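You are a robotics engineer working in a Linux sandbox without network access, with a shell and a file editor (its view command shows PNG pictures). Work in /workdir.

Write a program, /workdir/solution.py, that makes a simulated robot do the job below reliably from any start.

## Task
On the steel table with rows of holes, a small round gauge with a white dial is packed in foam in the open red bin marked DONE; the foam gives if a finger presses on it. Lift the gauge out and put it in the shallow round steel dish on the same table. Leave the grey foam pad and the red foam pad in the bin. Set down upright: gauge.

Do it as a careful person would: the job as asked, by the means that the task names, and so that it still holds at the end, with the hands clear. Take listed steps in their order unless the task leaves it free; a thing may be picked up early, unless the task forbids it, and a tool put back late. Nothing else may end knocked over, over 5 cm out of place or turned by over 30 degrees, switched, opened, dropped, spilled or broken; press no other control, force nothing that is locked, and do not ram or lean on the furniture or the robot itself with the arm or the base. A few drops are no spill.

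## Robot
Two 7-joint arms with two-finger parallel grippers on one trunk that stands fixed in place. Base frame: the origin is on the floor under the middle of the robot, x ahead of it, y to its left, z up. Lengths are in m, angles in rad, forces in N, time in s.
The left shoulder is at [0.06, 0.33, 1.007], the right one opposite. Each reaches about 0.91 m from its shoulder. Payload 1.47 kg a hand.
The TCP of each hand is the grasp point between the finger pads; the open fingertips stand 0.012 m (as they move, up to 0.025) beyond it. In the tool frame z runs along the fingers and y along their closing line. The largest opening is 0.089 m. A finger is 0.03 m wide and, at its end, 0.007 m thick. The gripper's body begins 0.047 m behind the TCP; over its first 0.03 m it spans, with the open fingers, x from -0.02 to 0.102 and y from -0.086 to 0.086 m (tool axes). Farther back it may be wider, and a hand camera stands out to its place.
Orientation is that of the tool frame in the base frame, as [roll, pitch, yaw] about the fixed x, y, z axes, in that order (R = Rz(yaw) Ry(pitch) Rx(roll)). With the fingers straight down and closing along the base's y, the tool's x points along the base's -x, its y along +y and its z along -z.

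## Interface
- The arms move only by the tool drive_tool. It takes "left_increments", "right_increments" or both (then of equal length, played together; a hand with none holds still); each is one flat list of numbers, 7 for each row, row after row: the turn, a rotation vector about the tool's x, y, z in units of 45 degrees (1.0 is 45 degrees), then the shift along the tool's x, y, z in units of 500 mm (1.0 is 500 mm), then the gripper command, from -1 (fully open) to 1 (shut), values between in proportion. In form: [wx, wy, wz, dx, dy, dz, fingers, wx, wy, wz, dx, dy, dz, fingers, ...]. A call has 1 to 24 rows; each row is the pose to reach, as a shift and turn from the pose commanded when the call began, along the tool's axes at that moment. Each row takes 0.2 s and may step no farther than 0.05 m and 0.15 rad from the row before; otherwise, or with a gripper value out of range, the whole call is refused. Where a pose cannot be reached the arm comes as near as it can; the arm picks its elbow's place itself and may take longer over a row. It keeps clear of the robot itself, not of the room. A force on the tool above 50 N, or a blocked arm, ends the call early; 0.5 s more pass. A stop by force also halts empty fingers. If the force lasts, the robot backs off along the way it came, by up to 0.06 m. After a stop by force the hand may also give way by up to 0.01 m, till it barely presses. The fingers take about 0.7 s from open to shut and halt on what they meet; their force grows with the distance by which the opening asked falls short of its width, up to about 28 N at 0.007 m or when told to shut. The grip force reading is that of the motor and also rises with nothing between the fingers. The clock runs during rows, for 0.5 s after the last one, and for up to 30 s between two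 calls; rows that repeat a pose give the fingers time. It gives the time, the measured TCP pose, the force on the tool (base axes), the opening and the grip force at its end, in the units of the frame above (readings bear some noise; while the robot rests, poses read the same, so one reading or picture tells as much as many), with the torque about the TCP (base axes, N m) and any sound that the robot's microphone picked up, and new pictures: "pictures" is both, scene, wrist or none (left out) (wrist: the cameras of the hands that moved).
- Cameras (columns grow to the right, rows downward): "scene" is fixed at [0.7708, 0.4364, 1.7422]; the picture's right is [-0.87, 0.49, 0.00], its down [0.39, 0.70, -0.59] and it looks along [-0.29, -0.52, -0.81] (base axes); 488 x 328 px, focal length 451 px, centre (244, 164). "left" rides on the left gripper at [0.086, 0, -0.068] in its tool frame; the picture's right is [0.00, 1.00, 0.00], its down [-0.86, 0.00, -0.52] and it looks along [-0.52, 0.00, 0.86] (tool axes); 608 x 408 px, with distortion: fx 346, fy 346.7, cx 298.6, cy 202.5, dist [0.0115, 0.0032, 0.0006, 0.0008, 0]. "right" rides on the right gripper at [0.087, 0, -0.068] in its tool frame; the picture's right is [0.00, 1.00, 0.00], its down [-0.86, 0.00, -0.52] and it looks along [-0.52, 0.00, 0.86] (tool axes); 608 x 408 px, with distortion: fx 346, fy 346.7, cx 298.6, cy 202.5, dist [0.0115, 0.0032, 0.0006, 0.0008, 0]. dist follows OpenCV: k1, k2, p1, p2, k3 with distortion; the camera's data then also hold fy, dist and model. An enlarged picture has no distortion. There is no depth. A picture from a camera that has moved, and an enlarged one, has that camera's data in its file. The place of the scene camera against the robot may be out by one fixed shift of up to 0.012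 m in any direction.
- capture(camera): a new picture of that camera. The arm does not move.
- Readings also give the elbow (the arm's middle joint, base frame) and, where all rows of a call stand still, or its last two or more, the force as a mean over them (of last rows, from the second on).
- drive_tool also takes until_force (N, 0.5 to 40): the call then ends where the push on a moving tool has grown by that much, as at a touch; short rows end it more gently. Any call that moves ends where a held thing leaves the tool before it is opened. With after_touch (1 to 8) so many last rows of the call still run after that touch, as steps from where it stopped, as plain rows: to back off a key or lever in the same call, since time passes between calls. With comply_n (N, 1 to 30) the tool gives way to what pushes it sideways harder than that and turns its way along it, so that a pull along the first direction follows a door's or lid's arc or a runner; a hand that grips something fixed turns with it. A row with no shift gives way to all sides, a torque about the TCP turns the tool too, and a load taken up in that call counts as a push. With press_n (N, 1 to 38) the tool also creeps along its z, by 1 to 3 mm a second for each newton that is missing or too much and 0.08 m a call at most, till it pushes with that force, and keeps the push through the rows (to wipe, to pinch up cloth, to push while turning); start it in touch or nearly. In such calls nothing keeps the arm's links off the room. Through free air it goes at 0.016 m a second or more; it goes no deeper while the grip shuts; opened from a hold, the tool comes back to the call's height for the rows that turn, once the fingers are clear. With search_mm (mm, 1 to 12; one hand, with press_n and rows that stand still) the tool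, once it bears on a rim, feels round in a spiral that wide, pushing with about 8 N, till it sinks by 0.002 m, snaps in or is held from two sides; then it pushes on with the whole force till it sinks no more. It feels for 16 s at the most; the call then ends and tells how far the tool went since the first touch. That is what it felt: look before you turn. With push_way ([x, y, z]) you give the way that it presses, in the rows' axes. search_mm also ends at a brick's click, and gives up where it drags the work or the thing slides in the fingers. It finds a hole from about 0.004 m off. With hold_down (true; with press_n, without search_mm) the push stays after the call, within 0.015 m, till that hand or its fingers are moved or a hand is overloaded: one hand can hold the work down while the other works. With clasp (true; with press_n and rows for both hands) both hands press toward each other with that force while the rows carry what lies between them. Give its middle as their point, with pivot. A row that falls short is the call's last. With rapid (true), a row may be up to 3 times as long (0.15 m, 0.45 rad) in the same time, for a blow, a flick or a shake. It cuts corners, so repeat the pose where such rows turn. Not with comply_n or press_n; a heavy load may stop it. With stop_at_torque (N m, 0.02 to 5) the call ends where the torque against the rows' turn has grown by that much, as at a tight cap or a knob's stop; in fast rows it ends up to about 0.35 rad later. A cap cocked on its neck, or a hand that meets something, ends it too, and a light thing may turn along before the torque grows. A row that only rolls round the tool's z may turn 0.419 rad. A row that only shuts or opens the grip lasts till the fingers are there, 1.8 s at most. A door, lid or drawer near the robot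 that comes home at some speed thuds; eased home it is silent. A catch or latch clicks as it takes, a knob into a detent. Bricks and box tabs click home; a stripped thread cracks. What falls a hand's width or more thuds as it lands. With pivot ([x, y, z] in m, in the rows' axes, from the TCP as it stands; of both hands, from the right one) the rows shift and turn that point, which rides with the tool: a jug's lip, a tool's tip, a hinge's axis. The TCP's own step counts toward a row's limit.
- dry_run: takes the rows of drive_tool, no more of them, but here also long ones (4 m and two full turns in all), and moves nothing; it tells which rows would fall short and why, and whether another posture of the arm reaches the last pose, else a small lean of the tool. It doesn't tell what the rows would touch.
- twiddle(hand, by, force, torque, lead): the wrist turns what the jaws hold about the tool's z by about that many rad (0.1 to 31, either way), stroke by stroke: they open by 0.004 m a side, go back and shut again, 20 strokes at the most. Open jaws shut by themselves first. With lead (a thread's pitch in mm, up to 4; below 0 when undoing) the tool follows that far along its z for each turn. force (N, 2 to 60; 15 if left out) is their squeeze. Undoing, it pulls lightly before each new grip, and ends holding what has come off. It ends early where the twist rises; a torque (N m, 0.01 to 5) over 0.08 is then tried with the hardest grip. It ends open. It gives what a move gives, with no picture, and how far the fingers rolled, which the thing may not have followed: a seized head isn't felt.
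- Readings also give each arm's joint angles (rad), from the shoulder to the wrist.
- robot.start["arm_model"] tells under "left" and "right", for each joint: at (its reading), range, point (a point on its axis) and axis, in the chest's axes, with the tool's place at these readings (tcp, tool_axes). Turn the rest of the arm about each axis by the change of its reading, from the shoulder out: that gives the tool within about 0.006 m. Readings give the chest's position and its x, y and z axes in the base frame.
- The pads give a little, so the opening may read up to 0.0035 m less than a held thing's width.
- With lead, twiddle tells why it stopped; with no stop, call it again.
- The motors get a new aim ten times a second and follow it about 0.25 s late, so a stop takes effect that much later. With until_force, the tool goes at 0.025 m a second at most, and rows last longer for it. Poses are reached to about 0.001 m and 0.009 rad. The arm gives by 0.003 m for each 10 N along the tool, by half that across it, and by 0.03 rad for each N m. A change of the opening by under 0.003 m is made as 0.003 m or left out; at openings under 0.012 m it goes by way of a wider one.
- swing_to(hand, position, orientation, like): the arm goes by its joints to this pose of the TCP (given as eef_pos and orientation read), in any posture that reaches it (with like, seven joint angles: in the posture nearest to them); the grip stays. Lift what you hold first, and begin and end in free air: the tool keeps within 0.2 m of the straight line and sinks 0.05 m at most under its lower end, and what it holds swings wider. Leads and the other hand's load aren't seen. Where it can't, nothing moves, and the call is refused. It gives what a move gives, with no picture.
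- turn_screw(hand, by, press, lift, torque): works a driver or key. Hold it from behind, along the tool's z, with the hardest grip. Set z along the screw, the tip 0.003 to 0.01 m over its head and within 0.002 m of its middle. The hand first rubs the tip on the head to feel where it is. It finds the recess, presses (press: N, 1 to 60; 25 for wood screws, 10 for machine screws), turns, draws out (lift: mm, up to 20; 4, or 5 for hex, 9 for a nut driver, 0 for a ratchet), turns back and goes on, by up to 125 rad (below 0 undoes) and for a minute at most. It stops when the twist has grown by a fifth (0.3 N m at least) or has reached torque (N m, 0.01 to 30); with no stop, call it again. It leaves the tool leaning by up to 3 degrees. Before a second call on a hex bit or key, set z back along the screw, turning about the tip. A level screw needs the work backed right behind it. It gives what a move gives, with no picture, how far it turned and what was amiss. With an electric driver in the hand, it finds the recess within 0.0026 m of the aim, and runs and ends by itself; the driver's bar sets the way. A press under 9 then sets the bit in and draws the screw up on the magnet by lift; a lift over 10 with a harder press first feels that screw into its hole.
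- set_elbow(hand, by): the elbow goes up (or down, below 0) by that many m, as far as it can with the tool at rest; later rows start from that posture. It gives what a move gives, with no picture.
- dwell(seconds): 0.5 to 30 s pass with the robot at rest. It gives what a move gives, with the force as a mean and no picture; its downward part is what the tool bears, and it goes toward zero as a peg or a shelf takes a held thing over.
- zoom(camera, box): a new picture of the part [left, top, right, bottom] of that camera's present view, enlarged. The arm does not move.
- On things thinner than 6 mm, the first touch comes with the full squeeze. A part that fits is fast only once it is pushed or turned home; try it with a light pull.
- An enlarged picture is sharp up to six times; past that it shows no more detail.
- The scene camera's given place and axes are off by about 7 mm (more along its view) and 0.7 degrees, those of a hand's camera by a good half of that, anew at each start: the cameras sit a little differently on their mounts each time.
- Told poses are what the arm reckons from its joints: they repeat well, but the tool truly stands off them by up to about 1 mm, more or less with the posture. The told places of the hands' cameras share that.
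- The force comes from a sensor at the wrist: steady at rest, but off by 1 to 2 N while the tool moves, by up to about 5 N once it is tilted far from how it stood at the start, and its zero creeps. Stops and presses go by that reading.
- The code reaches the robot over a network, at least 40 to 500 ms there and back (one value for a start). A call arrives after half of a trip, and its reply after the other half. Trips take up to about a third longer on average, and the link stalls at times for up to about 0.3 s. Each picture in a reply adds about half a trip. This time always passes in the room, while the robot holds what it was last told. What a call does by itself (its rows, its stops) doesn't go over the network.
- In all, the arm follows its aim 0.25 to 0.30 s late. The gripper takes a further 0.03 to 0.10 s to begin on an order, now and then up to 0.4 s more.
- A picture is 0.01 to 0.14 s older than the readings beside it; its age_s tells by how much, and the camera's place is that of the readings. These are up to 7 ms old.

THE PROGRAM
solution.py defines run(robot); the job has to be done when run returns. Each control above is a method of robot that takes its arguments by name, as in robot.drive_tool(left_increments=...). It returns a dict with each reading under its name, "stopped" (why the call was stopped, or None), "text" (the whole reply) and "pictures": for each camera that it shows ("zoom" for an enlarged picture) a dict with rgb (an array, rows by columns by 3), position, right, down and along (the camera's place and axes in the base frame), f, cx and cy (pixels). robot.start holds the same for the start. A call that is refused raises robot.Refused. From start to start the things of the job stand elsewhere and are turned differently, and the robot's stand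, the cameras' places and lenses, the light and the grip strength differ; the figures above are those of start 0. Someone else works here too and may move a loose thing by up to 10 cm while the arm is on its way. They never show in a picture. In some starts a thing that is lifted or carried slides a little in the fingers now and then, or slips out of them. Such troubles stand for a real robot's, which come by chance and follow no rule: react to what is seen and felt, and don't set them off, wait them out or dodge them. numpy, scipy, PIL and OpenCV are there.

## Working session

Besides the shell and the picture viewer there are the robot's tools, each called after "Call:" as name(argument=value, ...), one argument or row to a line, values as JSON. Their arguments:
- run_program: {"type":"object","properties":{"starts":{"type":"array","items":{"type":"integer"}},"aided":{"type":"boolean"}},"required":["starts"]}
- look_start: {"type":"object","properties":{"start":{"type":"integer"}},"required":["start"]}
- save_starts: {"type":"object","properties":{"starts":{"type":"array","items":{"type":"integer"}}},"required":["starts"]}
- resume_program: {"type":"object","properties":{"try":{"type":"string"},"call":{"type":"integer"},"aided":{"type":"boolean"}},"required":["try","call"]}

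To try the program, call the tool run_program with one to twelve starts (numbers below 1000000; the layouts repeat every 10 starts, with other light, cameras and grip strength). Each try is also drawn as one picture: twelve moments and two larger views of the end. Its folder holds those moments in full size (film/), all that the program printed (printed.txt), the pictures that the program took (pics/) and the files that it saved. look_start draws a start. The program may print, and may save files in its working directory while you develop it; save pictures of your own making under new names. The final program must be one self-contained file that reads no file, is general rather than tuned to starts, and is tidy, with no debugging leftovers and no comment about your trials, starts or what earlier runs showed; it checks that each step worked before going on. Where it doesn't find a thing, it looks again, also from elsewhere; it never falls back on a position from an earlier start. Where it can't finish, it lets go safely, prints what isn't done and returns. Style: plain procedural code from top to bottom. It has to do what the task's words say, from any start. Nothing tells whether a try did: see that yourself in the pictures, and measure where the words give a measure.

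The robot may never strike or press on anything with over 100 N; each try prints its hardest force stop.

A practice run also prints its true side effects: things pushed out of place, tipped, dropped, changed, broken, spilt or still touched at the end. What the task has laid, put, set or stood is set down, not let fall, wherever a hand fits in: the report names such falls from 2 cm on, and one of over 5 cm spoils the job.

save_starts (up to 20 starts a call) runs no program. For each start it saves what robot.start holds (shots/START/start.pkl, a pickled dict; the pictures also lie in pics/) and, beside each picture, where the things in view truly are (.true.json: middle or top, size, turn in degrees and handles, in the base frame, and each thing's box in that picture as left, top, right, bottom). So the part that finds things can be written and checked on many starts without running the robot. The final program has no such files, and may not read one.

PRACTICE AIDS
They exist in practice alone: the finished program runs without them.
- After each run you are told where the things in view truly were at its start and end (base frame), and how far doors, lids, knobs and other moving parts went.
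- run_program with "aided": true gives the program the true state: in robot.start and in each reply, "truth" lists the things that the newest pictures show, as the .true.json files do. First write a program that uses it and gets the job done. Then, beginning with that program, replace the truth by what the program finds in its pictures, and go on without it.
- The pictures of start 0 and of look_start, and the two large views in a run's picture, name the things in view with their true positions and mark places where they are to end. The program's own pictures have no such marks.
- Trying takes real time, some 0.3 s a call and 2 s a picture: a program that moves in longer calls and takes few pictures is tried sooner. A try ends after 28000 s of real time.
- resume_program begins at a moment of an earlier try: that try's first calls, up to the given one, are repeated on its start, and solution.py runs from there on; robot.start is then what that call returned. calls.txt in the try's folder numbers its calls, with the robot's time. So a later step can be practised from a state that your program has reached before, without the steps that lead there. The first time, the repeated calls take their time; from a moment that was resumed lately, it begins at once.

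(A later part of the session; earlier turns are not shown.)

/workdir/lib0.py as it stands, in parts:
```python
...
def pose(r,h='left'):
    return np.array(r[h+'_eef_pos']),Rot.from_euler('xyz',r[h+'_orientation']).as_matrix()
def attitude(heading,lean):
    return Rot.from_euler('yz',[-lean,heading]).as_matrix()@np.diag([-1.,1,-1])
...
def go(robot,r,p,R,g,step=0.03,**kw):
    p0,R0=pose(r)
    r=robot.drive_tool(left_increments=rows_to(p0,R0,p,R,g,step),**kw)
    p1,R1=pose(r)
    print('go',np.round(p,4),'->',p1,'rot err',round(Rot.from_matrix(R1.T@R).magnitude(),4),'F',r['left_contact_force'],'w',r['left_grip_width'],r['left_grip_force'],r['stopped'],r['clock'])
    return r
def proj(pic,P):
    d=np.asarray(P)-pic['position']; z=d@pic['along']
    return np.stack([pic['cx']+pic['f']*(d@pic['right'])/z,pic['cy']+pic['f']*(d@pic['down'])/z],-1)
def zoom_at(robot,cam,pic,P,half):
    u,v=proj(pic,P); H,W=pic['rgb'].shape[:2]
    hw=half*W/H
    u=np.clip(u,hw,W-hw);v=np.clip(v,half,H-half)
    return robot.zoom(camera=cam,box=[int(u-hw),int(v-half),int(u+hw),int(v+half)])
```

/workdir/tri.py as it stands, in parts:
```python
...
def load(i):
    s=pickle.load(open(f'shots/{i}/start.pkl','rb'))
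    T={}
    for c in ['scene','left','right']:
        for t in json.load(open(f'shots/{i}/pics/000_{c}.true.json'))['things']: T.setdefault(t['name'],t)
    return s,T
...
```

Call:
run_program(
  starts=[2],
  aided=true,
)

```text
start 2: the program ran to its end; ended at 28 s after 17 calls; force stops 0; side effects: none; picture: runs/003_start2/film.png
truly, at the start (base frame, m): screw-in compression gauge middle [0.46, 0.106, 0.933], turned -45.0 degrees; magnetic parts dish middle [0.725, 0.106, 0.914], turned -95.0 degrees; foam applicator middle [0.496, 0.143, 0.922]; scouring pad middle [0.423, 0.07, 0.915]; finished parts bin middle [0.46, 0.106, 0.937], turned -45.0 degrees; red valve spring retainer middle [0.615, 0.304, 0.955], slid to -0.0 (shut 0.0, open 0.016); valve spring middle [0.615, 0.304, 0.917], turned -45.0 degrees
truly, at the end (base frame, m): screw-in compression gauge middle [0.713, 0.118, 0.957], turned -44.0 degrees; magnetic parts dish middle [0.725, 0.106, 0.914], turned -95.0 degrees; foam applicator middle [0.497, 0.145, 0.922]; scouring pad middle [0.423, 0.07, 0.915]; red valve spring retainer middle [0.615, 0.304, 0.955], slid to -0.0 (shut 0.0, open 0.016); valve spring middle [0.615, 0.304, 0.917], turned -45.0 degrees; finished parts bin middle [0.46, 0.106, 0.937], turned -45.0 degrees
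truly, parts that move: red valve spring retainer slides from 0 (shut) to 16 (open) mm: -0 at the start, -0 to -0 on the way, -0 at the end
_orientation: [-3.14, 0.382, 2.36]
left_contact_force: [-0.1, 0.1, -1.8]
left_mean force: [-0.15, 0.09, -1.88]
left_moment: [-0.04, -0.03, 0.0]
left_grip_width: 0.0437
left_grip_force: 27.6
left_joint angles: [1.81, -0.833, -1.016, 2.21, -0.794, 1.114, -2.838]
left_elbow: [0.15, 0.5119, 1.225]
right_eef_pos: [0.3177, -0.0434, 1.1694]
right_orientation: [3.142, 0.0, -3.141]
right_contact_force: [0.0, 0.1, 0.1]
right_mean force: [-0.03, 0.02, 0.1]
right_moment: [-0.02, 0.0, 0.0]
right_grip_width: 0.0888
right_grip_force: 0.2
right_joint angles: [0.73, -0.257, 0.087, 1.723, 0.021, 1.676, -2.325]
right_elbow: [0.0391, -0.3419, 1.3039]
chest position: [-0.0001, 0.0, 1.0071]
chest axes: [[1.0, 0.0, 0.0], [0.0, 1.0, 0.0], [0.0, 0.0, 1.0]]
go [0.6684 0.1626 1.052 ] -> [0.6691 0.1617 1.0512] rot err 0.0089 F [0.1, 0.3, -1.6] w 0.0437 27.5 None 17.2
go [0.7109 0.1201 0.992 ] -> [0.7051 0.1251 0.9979] rot err 0.0025 F [-0.2, 0.0, -1.6] w 0.0437 28.0 None 21.2
go [0.725 0.106 0.967] -> [0.7097 0.122  0.99  ] rot err 0.005 F [-0.3, 0.1, -1.7] w 0.0437 28.2 None 22.5
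go [0.725 0.106 0.942] -> [0.714  0.1181 0.9793] rot err 0.006 F [0.2, -0.1, -0.4] w 0.0437 28.2 stopped in row 8 (left hand): the force on the tool changed by as much as was asked; the commanded pose now lies on the row's line, as far along as the tool got 24.9
clock: 24.9
left_eef_pos: [0.714, 0.1181, 0.9793]
left_orientation: [3.14, 0.386, 2.361]
left_contact_force: [0.2, -0.1, -0.4]
left_moment: [-0.03, -0.09, 0.01]
left_grip_width: 0.0437
left_grip_force: 28.2
left_joint angles: [2.623, -1.459, -1.23, 1.356, -1.562, 1.541, -3.061]
left_elbow: [0.3359, 0.4301, 1.057]
right_eef_pos: [0.3177, -0.0435, 1.1694]
right_orientation: [3.142, 0.0, -3.141]
right_contact_force: [0.0, 0.0, 0.2]
right_moment: [-0.01, 0.0, 0.0]
right_grip_width: 0.0888
right_grip_force: 0.0
right_joint angles: [0.73, -0.257, 0.087, 1.723, 0.021, 1.676, -2.325]
right_elbow: [0.0391, -0.3419, 1.3039]
left joints allow a turn about the tool's z of: [0.0, -6.109]
chest position: [-0.0001, 0.0, 1.0071]
chest axes: [[1.0, 0.0, 0.0], [0.0, 1.0, 0.0], [0.0, 0.0, 1.0]]
stopped in row 8 (left hand): the force on the tool changed by as much as was asked; the commanded pose now lies on the row's line, as far along as the tool got
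go [0.714  0.1181 0.9793] -> [0.7133 0.1185 0.9792] rot err 0.0054 F [-0.1, 0.0, -0.4] w 0.0665 0.2 None 26.4
go [0.6875 0.1446 1.072 ] -> [0.7029 0.1287 1.0157] rot err 0.0054 F [0.1, 0.1, -0.7] w 0.0665 0.1 None 28.2
```

```bash
cd /workdir; cat runs/003_start2/printed.txt | grep -v '^right\|^chest'; cat runs/003_start2/calls.txt; ls runs/003_start2 runs/003_start2/*/
```

```text
go [0.44  0.126 1.1  ] -> [0.4402 0.1257 1.0995] rot err 0.0046 F [0.0, 0.4, -0.2] w 0.0888 0.0 None 2.4
clock: 2.4
left_eef_pos: [0.4402, 0.1257, 1.0995]
left_orientation: [-3.14, -0.002, 2.36]
left_contact_force: [0.0, 0.4, -0.2]
left_moment: [-0.06, 0.0, 0.01]
left_grip_width: 0.0888
left_grip_force: 0.0
left_joint angles: [1.923, -0.489, -1.11, 1.806, -0.431, 1.571, -3.058]
left_elbow: [0.1442, 0.4232, 1.2769]
left joints allow a turn about the tool's z of: [0.524, -6.283]
2.91 times; it has an f, cx and cy of its own {'position': array([0.3781, 0.1874, 1.1674]), 'right': array([ 0.7047,  0.7095, -0.0014]), 'down': array([ 0.6077, -0.6026,  0.5173]), 'along': array([ 0.3662, -0.3653, -0.8558]), 'f': 1007.7, 'cx': 304.4, 'cy': 293.3, 'age_s': 0.03} (410, 608, 3)
go [0.46  0.106 1.044] -> [0.46   0.1064 1.0447] rot err 0.0063 F [0.0, 0.0, -0.4] w 0.0667 0.1 None 4.1
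go [0.46  0.106 0.954] -> [0.4587 0.1059 0.9549] rot err 0.0046 F [0.1, -0.2, 1.9] w 0.0672 0.0 None 8.7
go [0.46  0.106 0.954] -> [0.4607 0.106  0.955 ] rot err 0.0072 F [-1.1, 0.1, 4.3] w 0.0437 27.6 None 10.3
go [0.46  0.106 1.054] -> [0.4609 0.106  1.0517] rot err 0.004 F [0.0, 0.1, -1.9] w 0.0437 27.7 None 13.1
clock: 15.0
left_eef_pos: [0.461, 0.1059, 1.0521]
left_orientation: [-3.14, 0.382, 2.36]
left_contact_force: [-0.1, 0.1, -1.8]
left_mean force: [-0.15, 0.09, -1.88]
left_moment: [-0.04, -0.03, 0.0]
left_grip_width: 0.0437
left_grip_force: 27.6
left_joint angles: [1.81, -0.833, -1.016, 2.21, -0.794, 1.114, -2.838]
left_elbow: [0.15, 0.5119, 1.225]
go [0.6684 0.1626 1.052 ] -> [0.6691 0.1617 1.0512] rot err 0.0089 F [0.1, 0.3, -1.6] w 0.0437 27.5 None 17.2
go [0.7109 0.1201 0.992 ] -> [0.7051 0.1251 0.9979] rot err 0.0025 F [-0.2, 0.0, -1.6] w 0.0437 28.0 None 21.2
go [0.725 0.106 0.967] -> [0.7097 0.122  0.99  ] rot err 0.005 F [-0.3, 0.1, -1.7] w 0.0437 28.2 None 22.5
go [0.725 0.106 0.942] -> [0.714  0.1181 0.9793] rot err 0.006 F [0.2, -0.1, -0.4] w 0.0437 28.2 stopped in row 8 (left hand): the force on the tool changed by as much as was asked; the commanded pose now lies on the row's line, as far along as the tool got 24.9
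clock: 24.9
left_eef_pos: [0.714, 0.1181, 0.9793]
left_orientation: [3.14, 0.386, 2.361]
left_contact_force: [0.2, -0.1, -0.4]
left_moment: [-0.03, -0.09, 0.01]
left_grip_width: 0.0437
left_grip_force: 28.2
left_joint angles: [2.623, -1.459, -1.23, 1.356, -1.562, 1.541, -3.061]
left_elbow: [0.3359, 0.4301, 1.057]
left joints allow a turn about the tool's z of: [0.0, -6.109]
stopped in row 8 (left hand): the force on the tool changed by as much as was asked; the commanded pose now lies on the row's line, as far along as the tool got
go [0.714  0.1181 0.9793] -> [0.7133 0.1185 0.9792] rot err 0.0054 F [-0.1, 0.0, -0.4] w 0.0665 0.2 None 26.4
go [0.6875 0.1446 1.072 ] -> [0.7029 0.1287 1.0157] rot err 0.0054 F [0.1, 0.1, -0.7] w 0.0665 0.1 None 28.2
1 2.4 s drive_tool
2 2.6 s zoom
3 4.1 s drive_tool
4 4.3 s zoom
5 8.7 s drive_tool
6 8.9 s zoom
7 10.3 s drive_tool
8 13.1 s drive_tool
9 13.3 s zoom
10 15.0 s dwell
11 17.2 s drive_tool
12 21.2 s drive_tool
13 22.5 s drive_tool
14 22.7 s zoom
15 24.9 s drive_tool
16 26.4 s drive_tool
17 28.2 s drive_tool
runs/003_start2:
calls.txt
film
film.png
pics
printed.txt
solution.py

runs/003_start2/film/:
00_0s.png
01_2s.png
02_4s.png
03_9s.png
04_10s.png
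05_13s.png
06_21s.png
07_22s.png
08_25s.png
09_26s.png
10_28s.png
11_28s.png

runs/003_start2/pics/:
000_left.json
000_left.png
000_right.json
000_right.png
000_scene.json
000_scene.png
001_left.json
001_left.png
001_scene.json
001_scene.png
002_zoom.json
002_zoom.png
003_left.json
003_left.png
003_scene.json
003_scene.png
004_zoom.json
004_zoom.png
005_left.json
005_left.png
005_scene.json
005_scene.png
006_zoom.json
006_zoom.png
007_left.json
007_left.png
007_scene.json
007_scene.png
008_left.json
008_left.png
008_scene.json
008_scene.png
009_zoom.json
009_zoom.png
011_left.json
011_left.png
011_scene.json
011_scene.png
012_left.json
012_left.png
012_scene.json
012_scene.png
013_left.json
013_left.png
013_scene.json
013_scene.png
014_zoom.json
014_zoom.png
015_left.json
015_left.png
015_scene.json
015_scene.png
016_left.json
016_left.png
016_scene.json
016_scene.png
017_left.json
017_left.png
017_scene.json
017_scene.png
```

View /workdir/runs/003_start2/film.png

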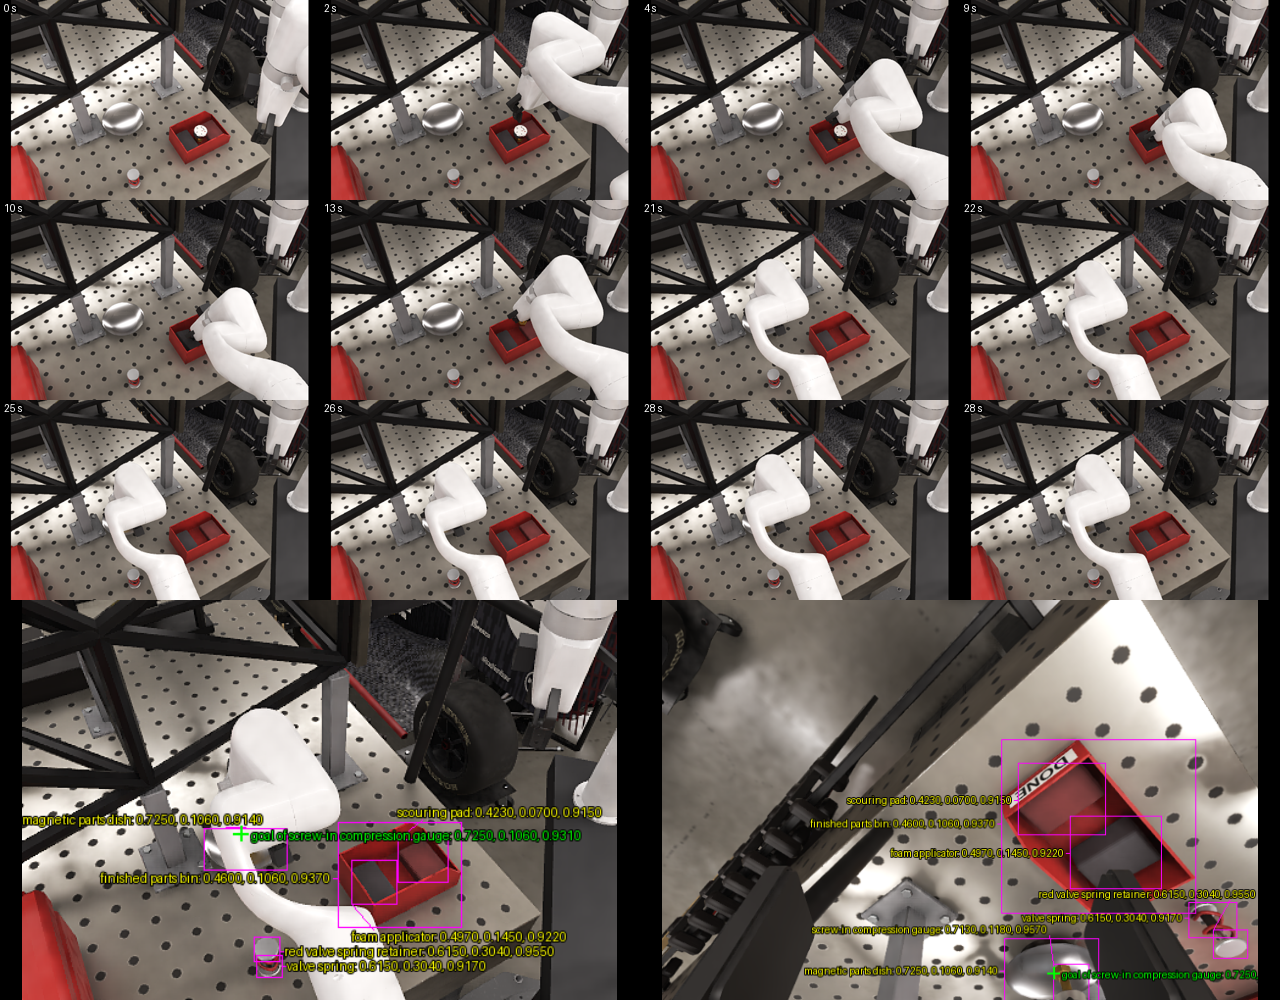

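```bash
cd /workdir; cat > mont.py <<'E'
import sys,cv2,numpy as np
out=sys.argv[1]; n=int(sys.argv[2]); fs=sys.argv[3:]
ims=[]
for f in fs:
    im=cv2.resize(cv2.imread(f),(608,408)); cv2.putText(im,'/'.join(f.split('/')[1::2])[-34:],(5,16),0,0.5,(0,255,0),1); ims.append(im)
while len(ims)%n: ims.append(ims[0]*0)
cv2.imwrite(out,np.vstack([np.hstack(ims[i:i+n]) for i in range(0,len(ims),n)]))
E
P=runs/003_start2/pics; python3 mont.py m.png 3 $P/001_left.png $P/002_zoom.png $P/003_left.png $P/004_zoom.png $P/005_left.png $P/007_left.png $P/008_left.png $P/009_zoom.png $P/011_left.png $P/013_left.png $P/015_left.png $P/017_left.png
```

```text
(no output)
```

View /workdir/m.png

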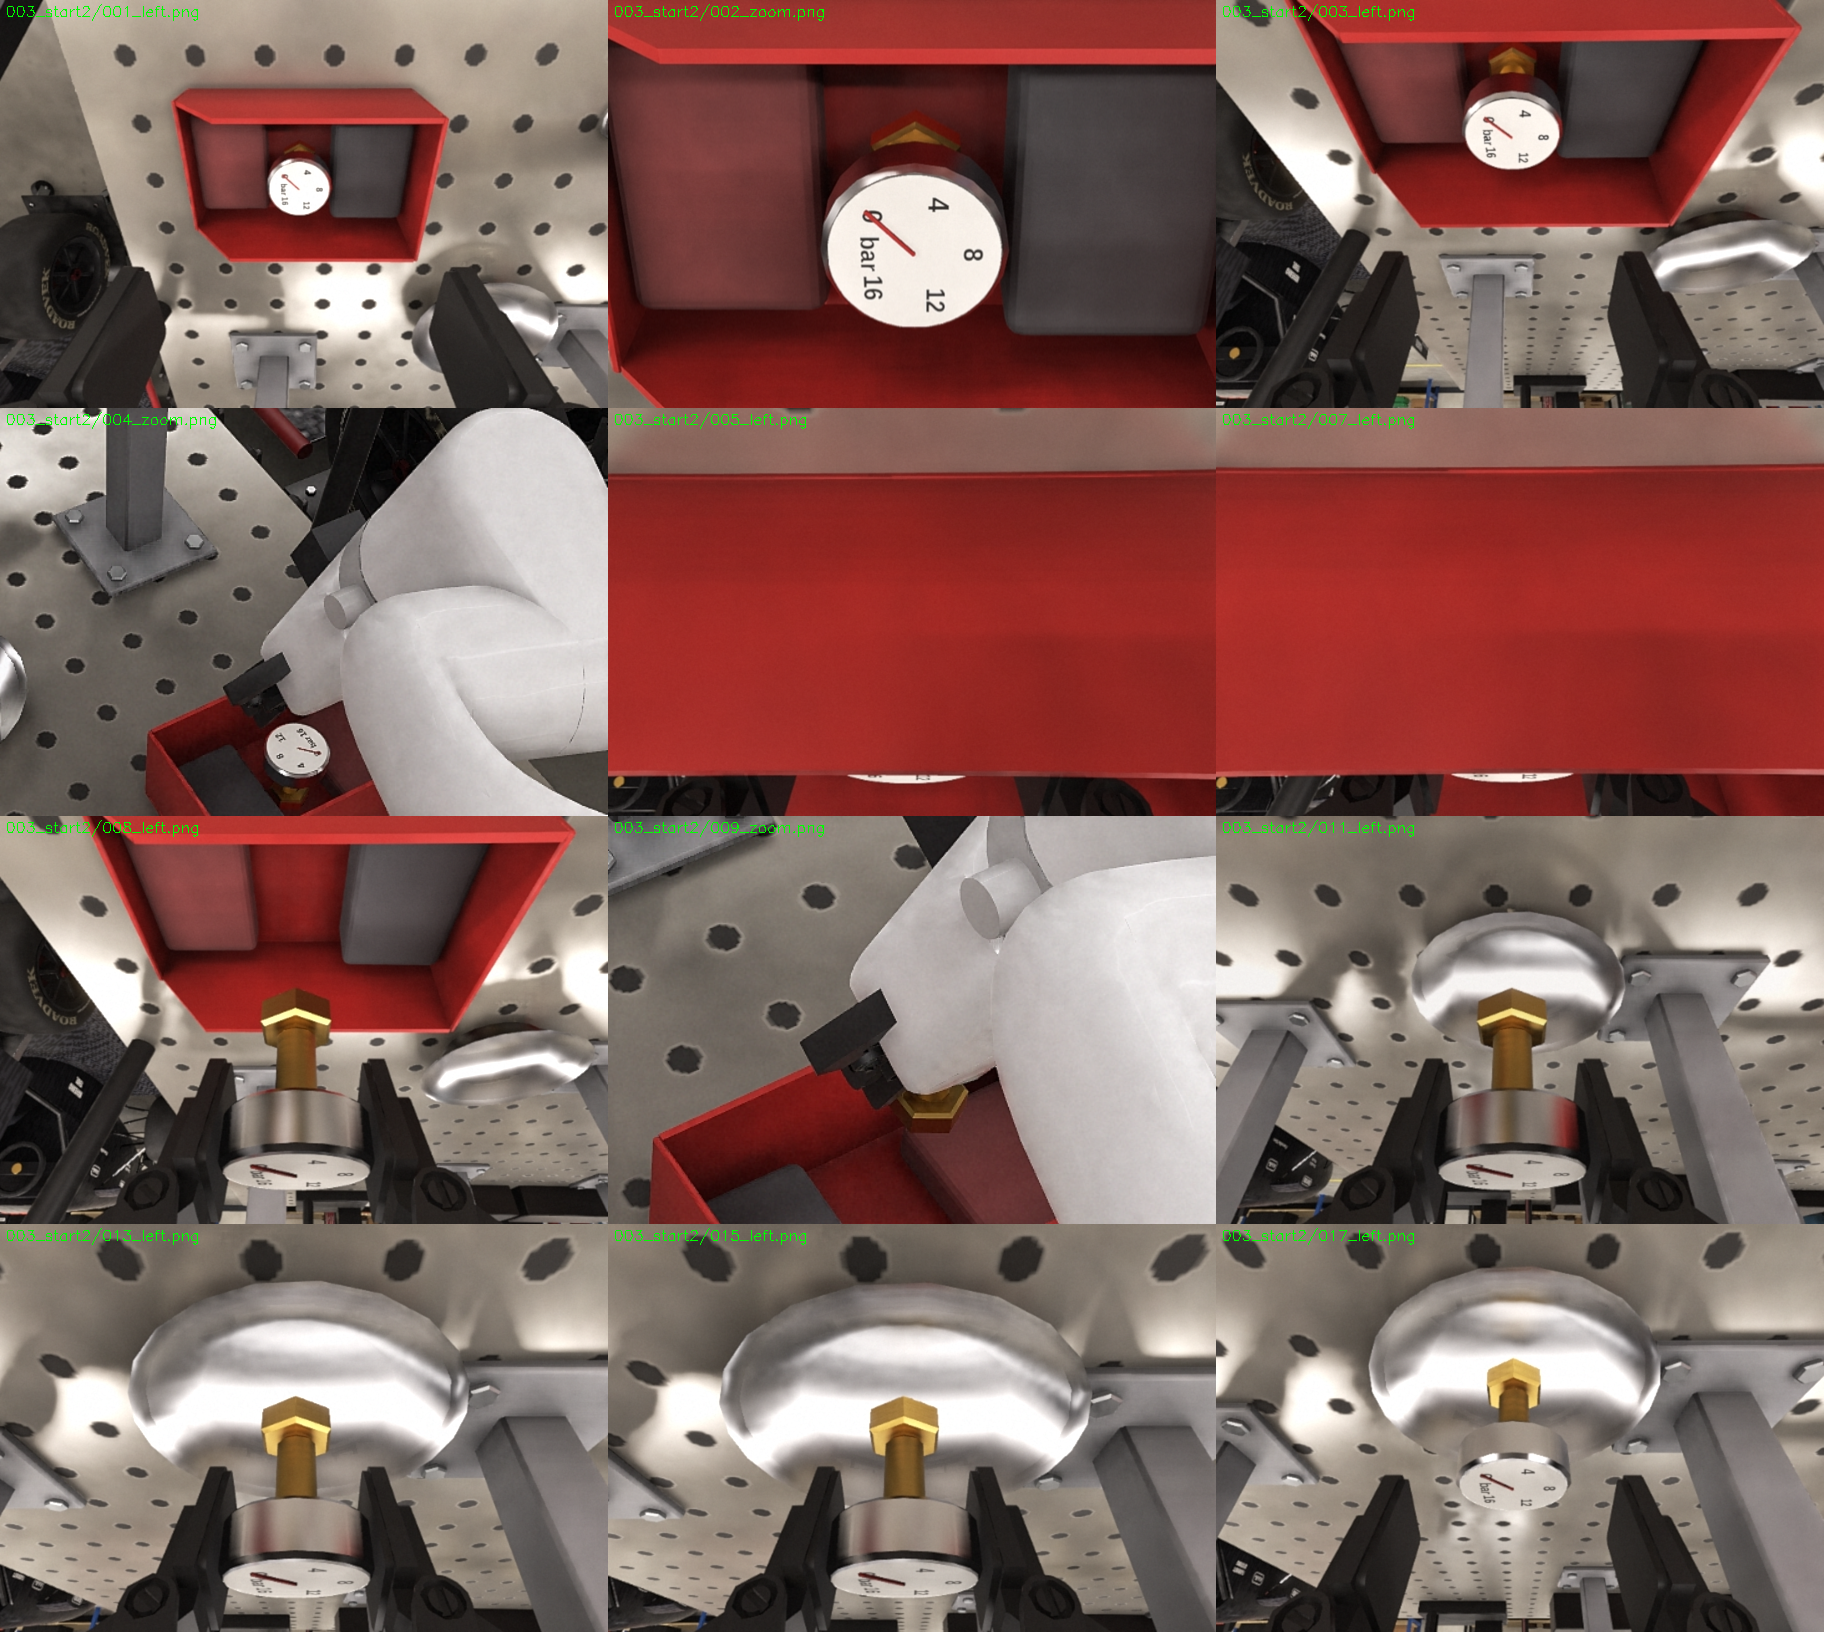

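```bash
cd /workdir; cat > ex2.py <<'E'
def run(robot):
    r=robot.start
    T={t['name']:t for t in r['truth']}
    g=np.array(T['screw-in compression gauge']['centre']); d=np.array(T['magnetic parts dish']['centre'])
    sc=r['pictures']['scene']
    p,R=pose(r)
    r=go(robot,r,[0.45,0.15,1.05],attitude(0,0),-1)
    zoom_at(robot,'scene',sc,np.array([0.45,0.15,1.17]),85)
    r=go(robot,r,[0.45,0.15,1.05],attitude(np.pi/2,0),-0.3)
    zoom_at(robot,'scene',sc,np.array([0.45,0.15,1.17]),85)
    r=go(robot,r,[0.45,0.15,1.05],attitude(0,0),-1)
    r=go(robot,r,[d[0]-0.16,d[1]+0.06,0.99],attitude(-0.35,0.3),-1,pictures='both')
    zoom_at(robot,'left',r['pictures']['left'],d,70)
    r=go(robot,r,[d[0]-0.03,d[1]+0.02,0.99],attitude(-0.2,0.38),1,pictures='both')
    R=attitude(-0.2,0.38)
    f=np.array([np.cos(-0.2),np.sin(-0.2),0])
    for k in (0.0,-0.02,-0.04,-0.055,-0.07):
        r=go(robot,r,d*[1,1,0]+k*f+[0,0,0.965],R,1,until_force=3)
        r=go(robot,r,d*[1,1,0]+k*f+[0,0,0.91],R,1,step=0.003,until_force=2,pictures='wrist')
        print(r['left_joint angles'],r['left_elbow'])
        r=go(robot,r,pose(r)[0]*[1,1,0]+[0,0,0.965],R,1)
E
cat lib0.py ex2.py > solution.py
```

```text
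(no output)
```

Call:
run_program(
  starts=[8],
  aided=true,
)

```text
start 8: the program ran to its end; ended at 35 s after 23 calls; force stops 0; side effects: engine gauge tipped; dish was pushed out of place; done bin was pushed out of place; done bin is still touched; picture: runs/004_start8/film.png
truly, at the start (base frame, m): screw-in compression gauge middle [0.46, 0.177, 0.933], turned -45.0 degrees; magnetic parts dish middle [0.679, 0.176, 0.914], turned -124.0 degrees; foam applicator middle [0.496, 0.214, 0.922]; scouring pad middle [0.423, 0.14, 0.915]; finished parts bin middle [0.46, 0.177, 0.937], turned -45.0 degrees
truly, at the end (base frame, m): screw-in compression gauge middle [0.62, 0.109, 0.941], turned 8.0 degrees; magnetic parts dish middle [0.75, 0.159, 0.914], turned -124.0 degrees; foam applicator middle [0.627, 0.168, 0.935]; scouring pad middle [0.599, 0.077, 0.929]; finished parts bin middle [0.614, 0.126, 0.951], turned -19.0 degrees; red valve spring retainer middle [0.615, 0.375, 0.955], slid to -0.0 (shut 0.0, open 0.016); valve spring middle [0.615, 0.375, 0.917], turned -45.0 degrees
truly, parts that move: red valve spring retainer slides from 0 (shut) to 16 (open) mm: -0 at the start, -0 to -0 on the way, -0 at the end
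 2 (left hand): the force on the tool changed by as much as was asked; the commanded pose now lies on the row's line, as far along as the tool got 22.4
[2.25, -0.506, -1.847, 1.848, -0.724, 0.824, -2.688] [0.196, 0.419, 1.256]
go [0.6547 0.1985 0.965 ] -> [0.6599 0.1973 0.9928] rot err 0.0428 F [-8.9, 9.4, 38.0] w 0.0067 27.8 None 23.6
go [0.6398 0.1839 0.965 ] -> [0.6592 0.1978 0.9925] rot err 0.0432 F [-5.3, 4.2, 1.6] w 0.0064 27.6 stopped in row 1 (left hand): the force on the tool changed by as much as was asked; the commanded pose now lies on the row's line, as far along as the tool got 24.9
go [0.6398 0.1839 0.91  ] -> [0.6587 0.198  0.9926] rot err 0.0439 F [-4.9, 3.1, 1.1] w 0.0056 26.5 stopped in row 2 (left hand): the force on the tool changed by as much as was asked; the commanded pose now lies on the row's line, as far along as the tool got 26.2
[2.251, -0.532, -1.841, 1.838, -0.754, 0.826, -2.672] [0.2012, 0.4229, 1.252]
go [0.6587 0.198  0.965 ] -> [0.6651 0.1964 0.9922] rot err 0.045 F [-7.2, 8.4, 37.8] w 0.0072 28.0 None 27.5
go [0.6251 0.1869 0.965 ] -> [0.664  0.1969 0.9918] rot err 0.0462 F [-5.0, 4.2, 2.5] w 0.0067 27.6 stopped in row 1 (left hand): the force on the tool changed by as much as was asked; the commanded pose now lies on the row's line, as far along as the tool got 28.8
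go [0.6251 0.1869 0.91  ] -> [0.6635 0.1973 0.9918] rot err 0.0496 F [-4.1, 3.3, 1.0] w 0.0061 26.9 stopped in row 2 (left hand): the force on the tool changed by as much as was asked; the commanded pose now lies on the row's line, as far along as the tool got 30.0
[2.262, -0.559, -1.841, 1.824, -0.782, 0.831, -2.662] [0.2061, 0.426, 1.2479]
go [0.6635 0.1973 0.965 ] -> [0.6694 0.1952 0.9915] rot err 0.0476 F [-5.1, 8.0, 36.2] w 0.0077 27.8 None 31.2
go [0.6104 0.1899 0.965 ] -> [0.6682 0.1958 0.9913] rot err 0.0447 F [-5.8, 3.9, 2.5] w 0.0064 28.1 stopped in row 1 (left hand): the force on the tool changed by as much as was asked; the commanded pose now lies on the row's line, as far along as the tool got 32.5
go [0.6104 0.1899 0.91  ] -> [0.6678 0.1962 0.9913] rot err 0.0449 F [-5.2, 4.3, 1.1] w 0.0061 27.6 stopped in row 2 (left hand): the force on the tool changed by as much as was asked; the commanded pose now lies on the row's line, as far along as the tool got 33.8
[2.281, -0.588, -1.843, 1.796, -0.801, 0.853, -2.655] [0.2121, 0.429, 1.2431]
go [0.6678 0.1962 0.965 ] -> [0.6736 0.1943 0.99  ] rot err 0.0502 F [-4.3, 7.6, 35.0] w 0.0077 27.8 None 35.0
```

```bash
cd /workdir; head -12 runs/004_start8/printed.txt; ls runs/004_start8/pics/*.png; P=runs/004_start8/pics; python3 mont.py m.png 3 $P/002_zoom.png $P/004_zoom.png $P/006_left.png $P/007_zoom.png $P/006_scene.png $P/008_scene.png
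```

```text
go [0.45 0.15 1.05] -> [0.4507 0.1508 1.0503] rot err 0.0038 F [-0.1, 0.2, 0.4] w 0.0888 0.0 None 2.8
go [0.45 0.15 1.05] -> [0.4498 0.1495 1.0499] rot err 0.0016 F [-0.1, -0.4, 0.0] w 0.0579 0.1 None 7.2
go [0.45 0.15 1.05] -> [0.4498 0.15   1.0496] rot err 0.0044 F [-0.1, -0.1, 0.0] w 0.0888 0.1 None 11.8
go [0.519 0.236 0.99 ] -> [0.5188 0.2354 0.9902] rot err 0.0027 F [-0.3, 0.6, -0.1] w 0.0888 0.0 None 13.6
go [0.649 0.196 0.99 ] -> [0.648  0.199  0.9934] rot err 0.0258 F [-6.0, 6.7, 5.7] w 0.0048 26.6 None 16.1
go [0.679 0.176 0.965] -> [0.6497 0.1988 0.9937] rot err 0.0392 F [-4.0, 2.9, 0.9] w 0.0048 26.8 stopped in row 1 (left hand): the force on the tool changed by as much as was asked; the commanded pose now lies on the row's line, as far along as the tool got 17.7
go [0.679 0.176 0.91 ] -> [0.6498 0.1988 0.9938] rot err 0.0486 F [-3.2, 2.7, -0.1] w 0.0045 26.3 stopped in row 2 (left hand): the force on the tool changed by as much as was asked; the commanded pose now lies on the row's line, as far along as the tool got 18.9
[2.271, -0.499, -1.859, 1.824, -0.684, 0.878, -2.731] [0.1972, 0.415, 1.2569]
go [0.6498 0.1988 0.965 ] -> [0.6536 0.1985 0.9922] rot err 0.045 F [-11.6, 10.3, 39.0] w 0.0067 27.7 None 20.0
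go [0.6594 0.18   0.965 ] -> [0.6556 0.1983 0.9929] rot err 0.0361 F [-4.9, 3.6, 2.0] w 0.0061 27.4 stopped in row 1 (left hand): the force on the tool changed by as much as was asked; the commanded pose now lies on the row's line, as far along as the tool got 21.2
go [0.6594 0.18   0.91  ] -> [0.6547 0.1985 0.993 ] rot err 0.0391 F [-4.1, 2.8, 0.3] w 0.0056 26.7 stopped in row 2 (left hand): the force on the tool changed by as much as was asked; the commanded pose now lies on the row's line, as far along as the tool got 22.4
[2.25, -0.506, -1.847, 1.848, -0.724, 0.824, -2.688] [0.196, 0.419, 1.256]
runs/004_start8/pics/000_left.png
runs/004_start8/pics/000_right.png
runs/004_start8/pics/000_scene.png
runs/004_start8/pics/002_zoom.png
runs/004_start8/pics/005_zoom.png
runs/004_start8/pics/007_left.png
runs/004_start8/pics/007_scene.png
runs/004_start8/pics/008_zoom.png
runs/004_start8/pics/009_left.png
runs/004_start8/pics/009_scene.png
runs/004_start8/pics/011_left.png
runs/004_start8/pics/015_left.png
runs/004_start8/pics/018_left.png
runs/004_start8/pics/022_left.png
runs/004_start8/pics/026_left.png[ WARN:0@0.015] global loadsave.cpp:275 findDecoder imread_('runs/004_start8/pics/004_zoom.png'): can't open/read file: check file path/integrity
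Traceback (most recent call last):
  File "/workdir/mont.py", line 5, in <module>
    im=cv2.resize(cv2.imread(f),(608,408)); cv2.putText(im,'/'.join(f.split('/')[1::2])[-34:],(5,16),0,0.5,(0,255,0),1); ims.append(im)
cv2.error: OpenCV(4.12.0) /io/opencv/modules/imgproc/src/resize.cpp:4208: error: (-215:Assertion failed) !ssize.empty() in function 'resize'
```

View /workdir/m.png

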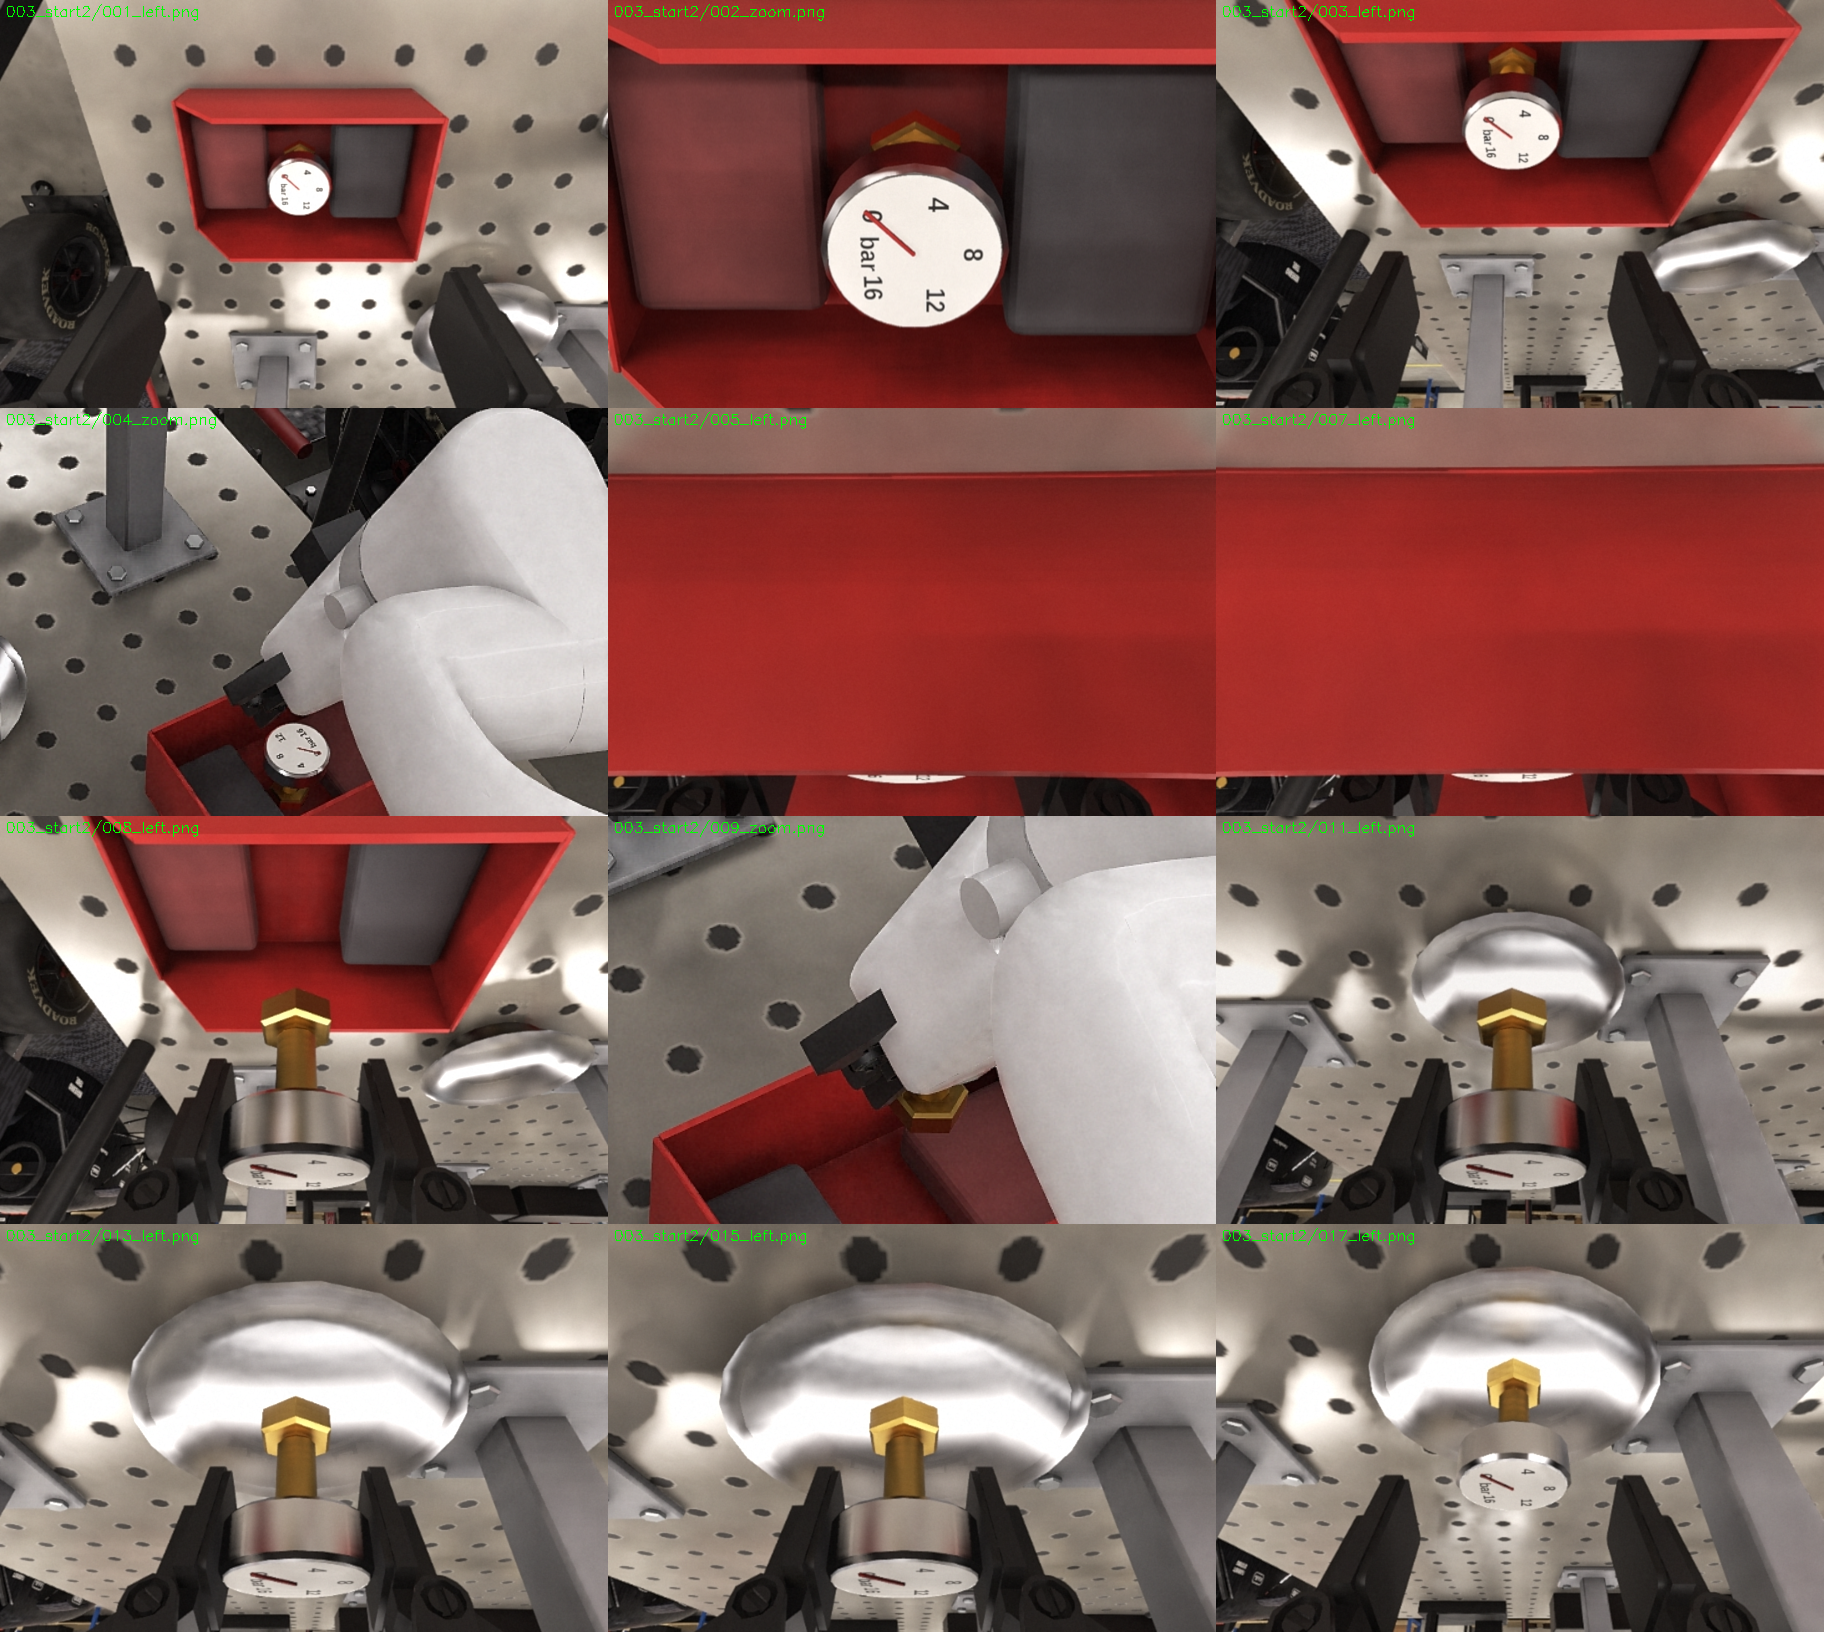

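```bash
cd /workdir; cat > grid.py <<'E'
import json,cv2,numpy as np
from lib0 import *
def pic(f):
    d=json.load(open(f+'.json')); d={k:(np.array(v) if isinstance(v,list) else v) for k,v in d.items()}; d['rgb']=cv2.imread(f+'.png')[...,::-1].copy(); return d
if __name__=='__main__':
  out=[]
  for f,hd,ax in (('002_zoom',0,0),('005_zoom',np.pi/2,1)):
    p=pic('runs/004_start8/pics/'+f); im=cv2.resize(p['rgb'],None,fx=1.6,fy=1.6)[...,::-1].copy()
    R=attitude(hd,0)
    for a in np.arange(-0.12,0.121,0.02):
        for z in np.arange(0.02,-0.30,-0.02):
            P=np.array([0.45,0.15,1.05])+R[:,ax]*a+R[:,2]*z
            u,v=proj(p,P)*1.6
            c=(0,0,255) if abs(a)<1e-6 or abs(z*10-round(z*10))<1e-6 else (0,200,0)
            cv2.circle(im,(int(u),int(v)),2,c,-1)
    out.append(im)
  cv2.imwrite('g.png',np.hstack(out))
E
python3 grid.py; P=runs/004_start8/pics; python3 mont.py m.png 2 $P/007_left.png $P/008_zoom.png $P/007_scene.png $P/009_scene.png
```

```text
(no output)
```

View /workdir/m.png

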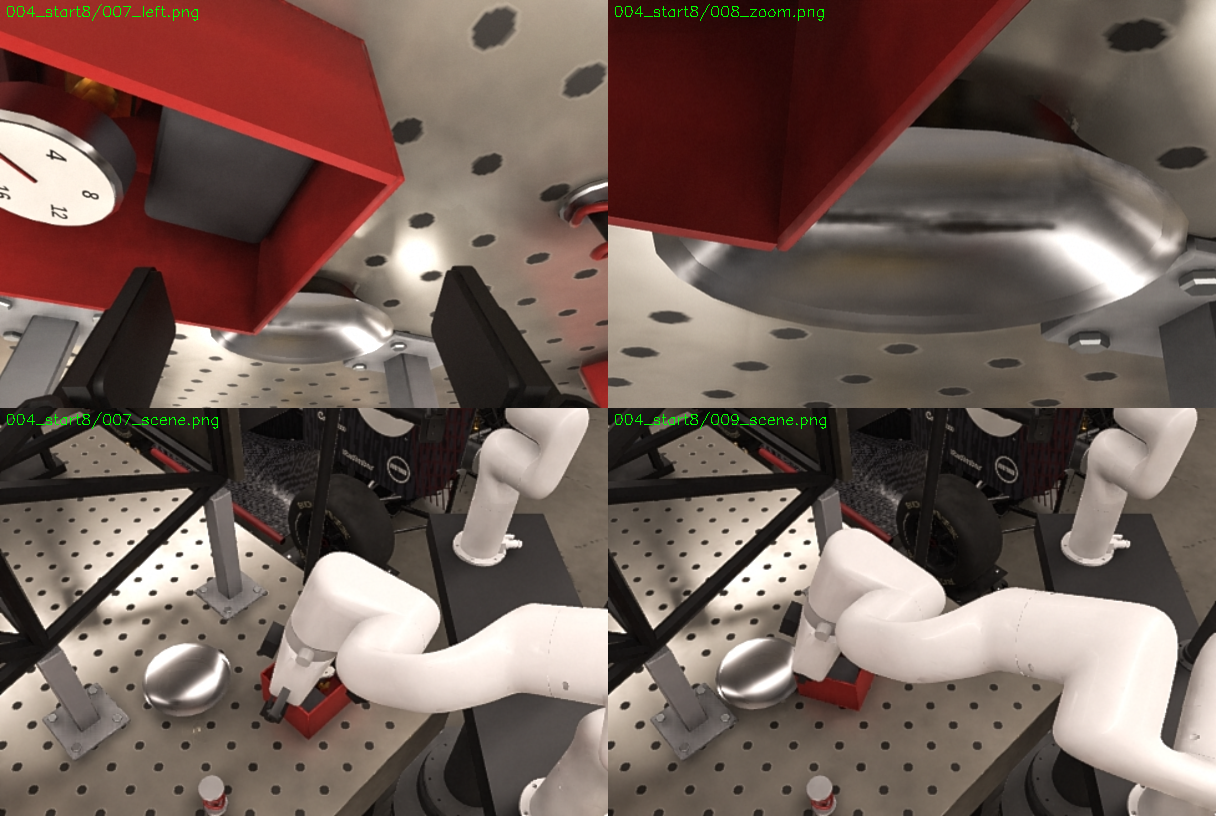

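View /workdir/g.png

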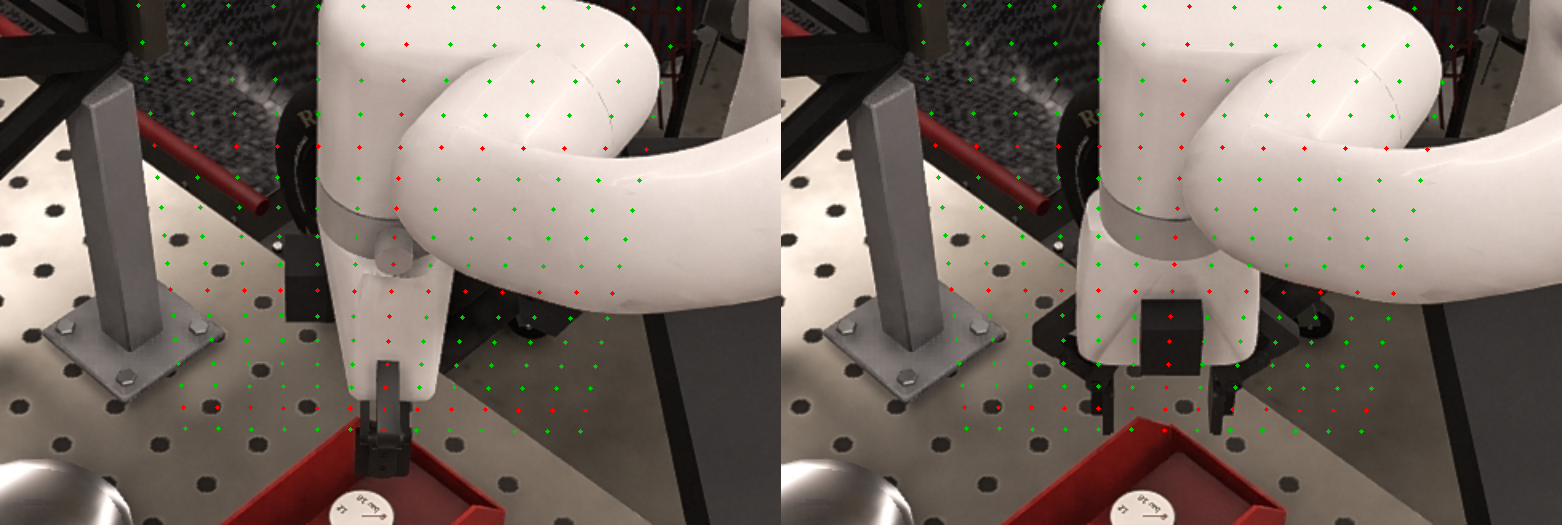

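```bash
cd /workdir; cat > ex2.py <<'E'
def run(robot):
    r=robot.start
    T={t['name']:t for t in r['truth']}
    g=np.array(T['screw-in compression gauge']['centre']); d=np.array(T['magnetic parts dish']['centre'])
    sc=r['pictures']['scene']
    p,R=pose(r)
    R=attitude(-0.15,0.35)
    r=go(robot,r,[d[0]-0.14,d[1]+0.03,1.06],R,-1,pictures='both')
    zoom_at(robot,'left',r['pictures']['left'],d,80)
    r=go(robot,r,[d[0]-0.03,d[1]+0.0,1.03],R,-1,pictures='both')
    zoom_at(robot,'left',r['pictures']['left'],d,120)
    r=go(robot,r,[d[0]-0.03,d[1]+0.0,1.03],R,1)
    f=np.array([np.cos(-0.15),np.sin(-0.15),0])
    for k in (0.0,-0.02,-0.04,-0.055,-0.07):
        r=go(robot,r,d*[1,1,0]+k*f+[0,0,0.975],R,1,until_force=3)
        r=go(robot,r,d*[1,1,0]+k*f+[0,0,0.91],R,1,step=0.003,until_force=2,pictures='wrist')
        print(r['left_joint angles'],r['left_elbow'])
        r=go(robot,r,pose(r)[0]*[1,1,0]+[0,0,0.975],R,1)
E
cat lib0.py ex2.py > solution.py
```

```text
(no output)
```

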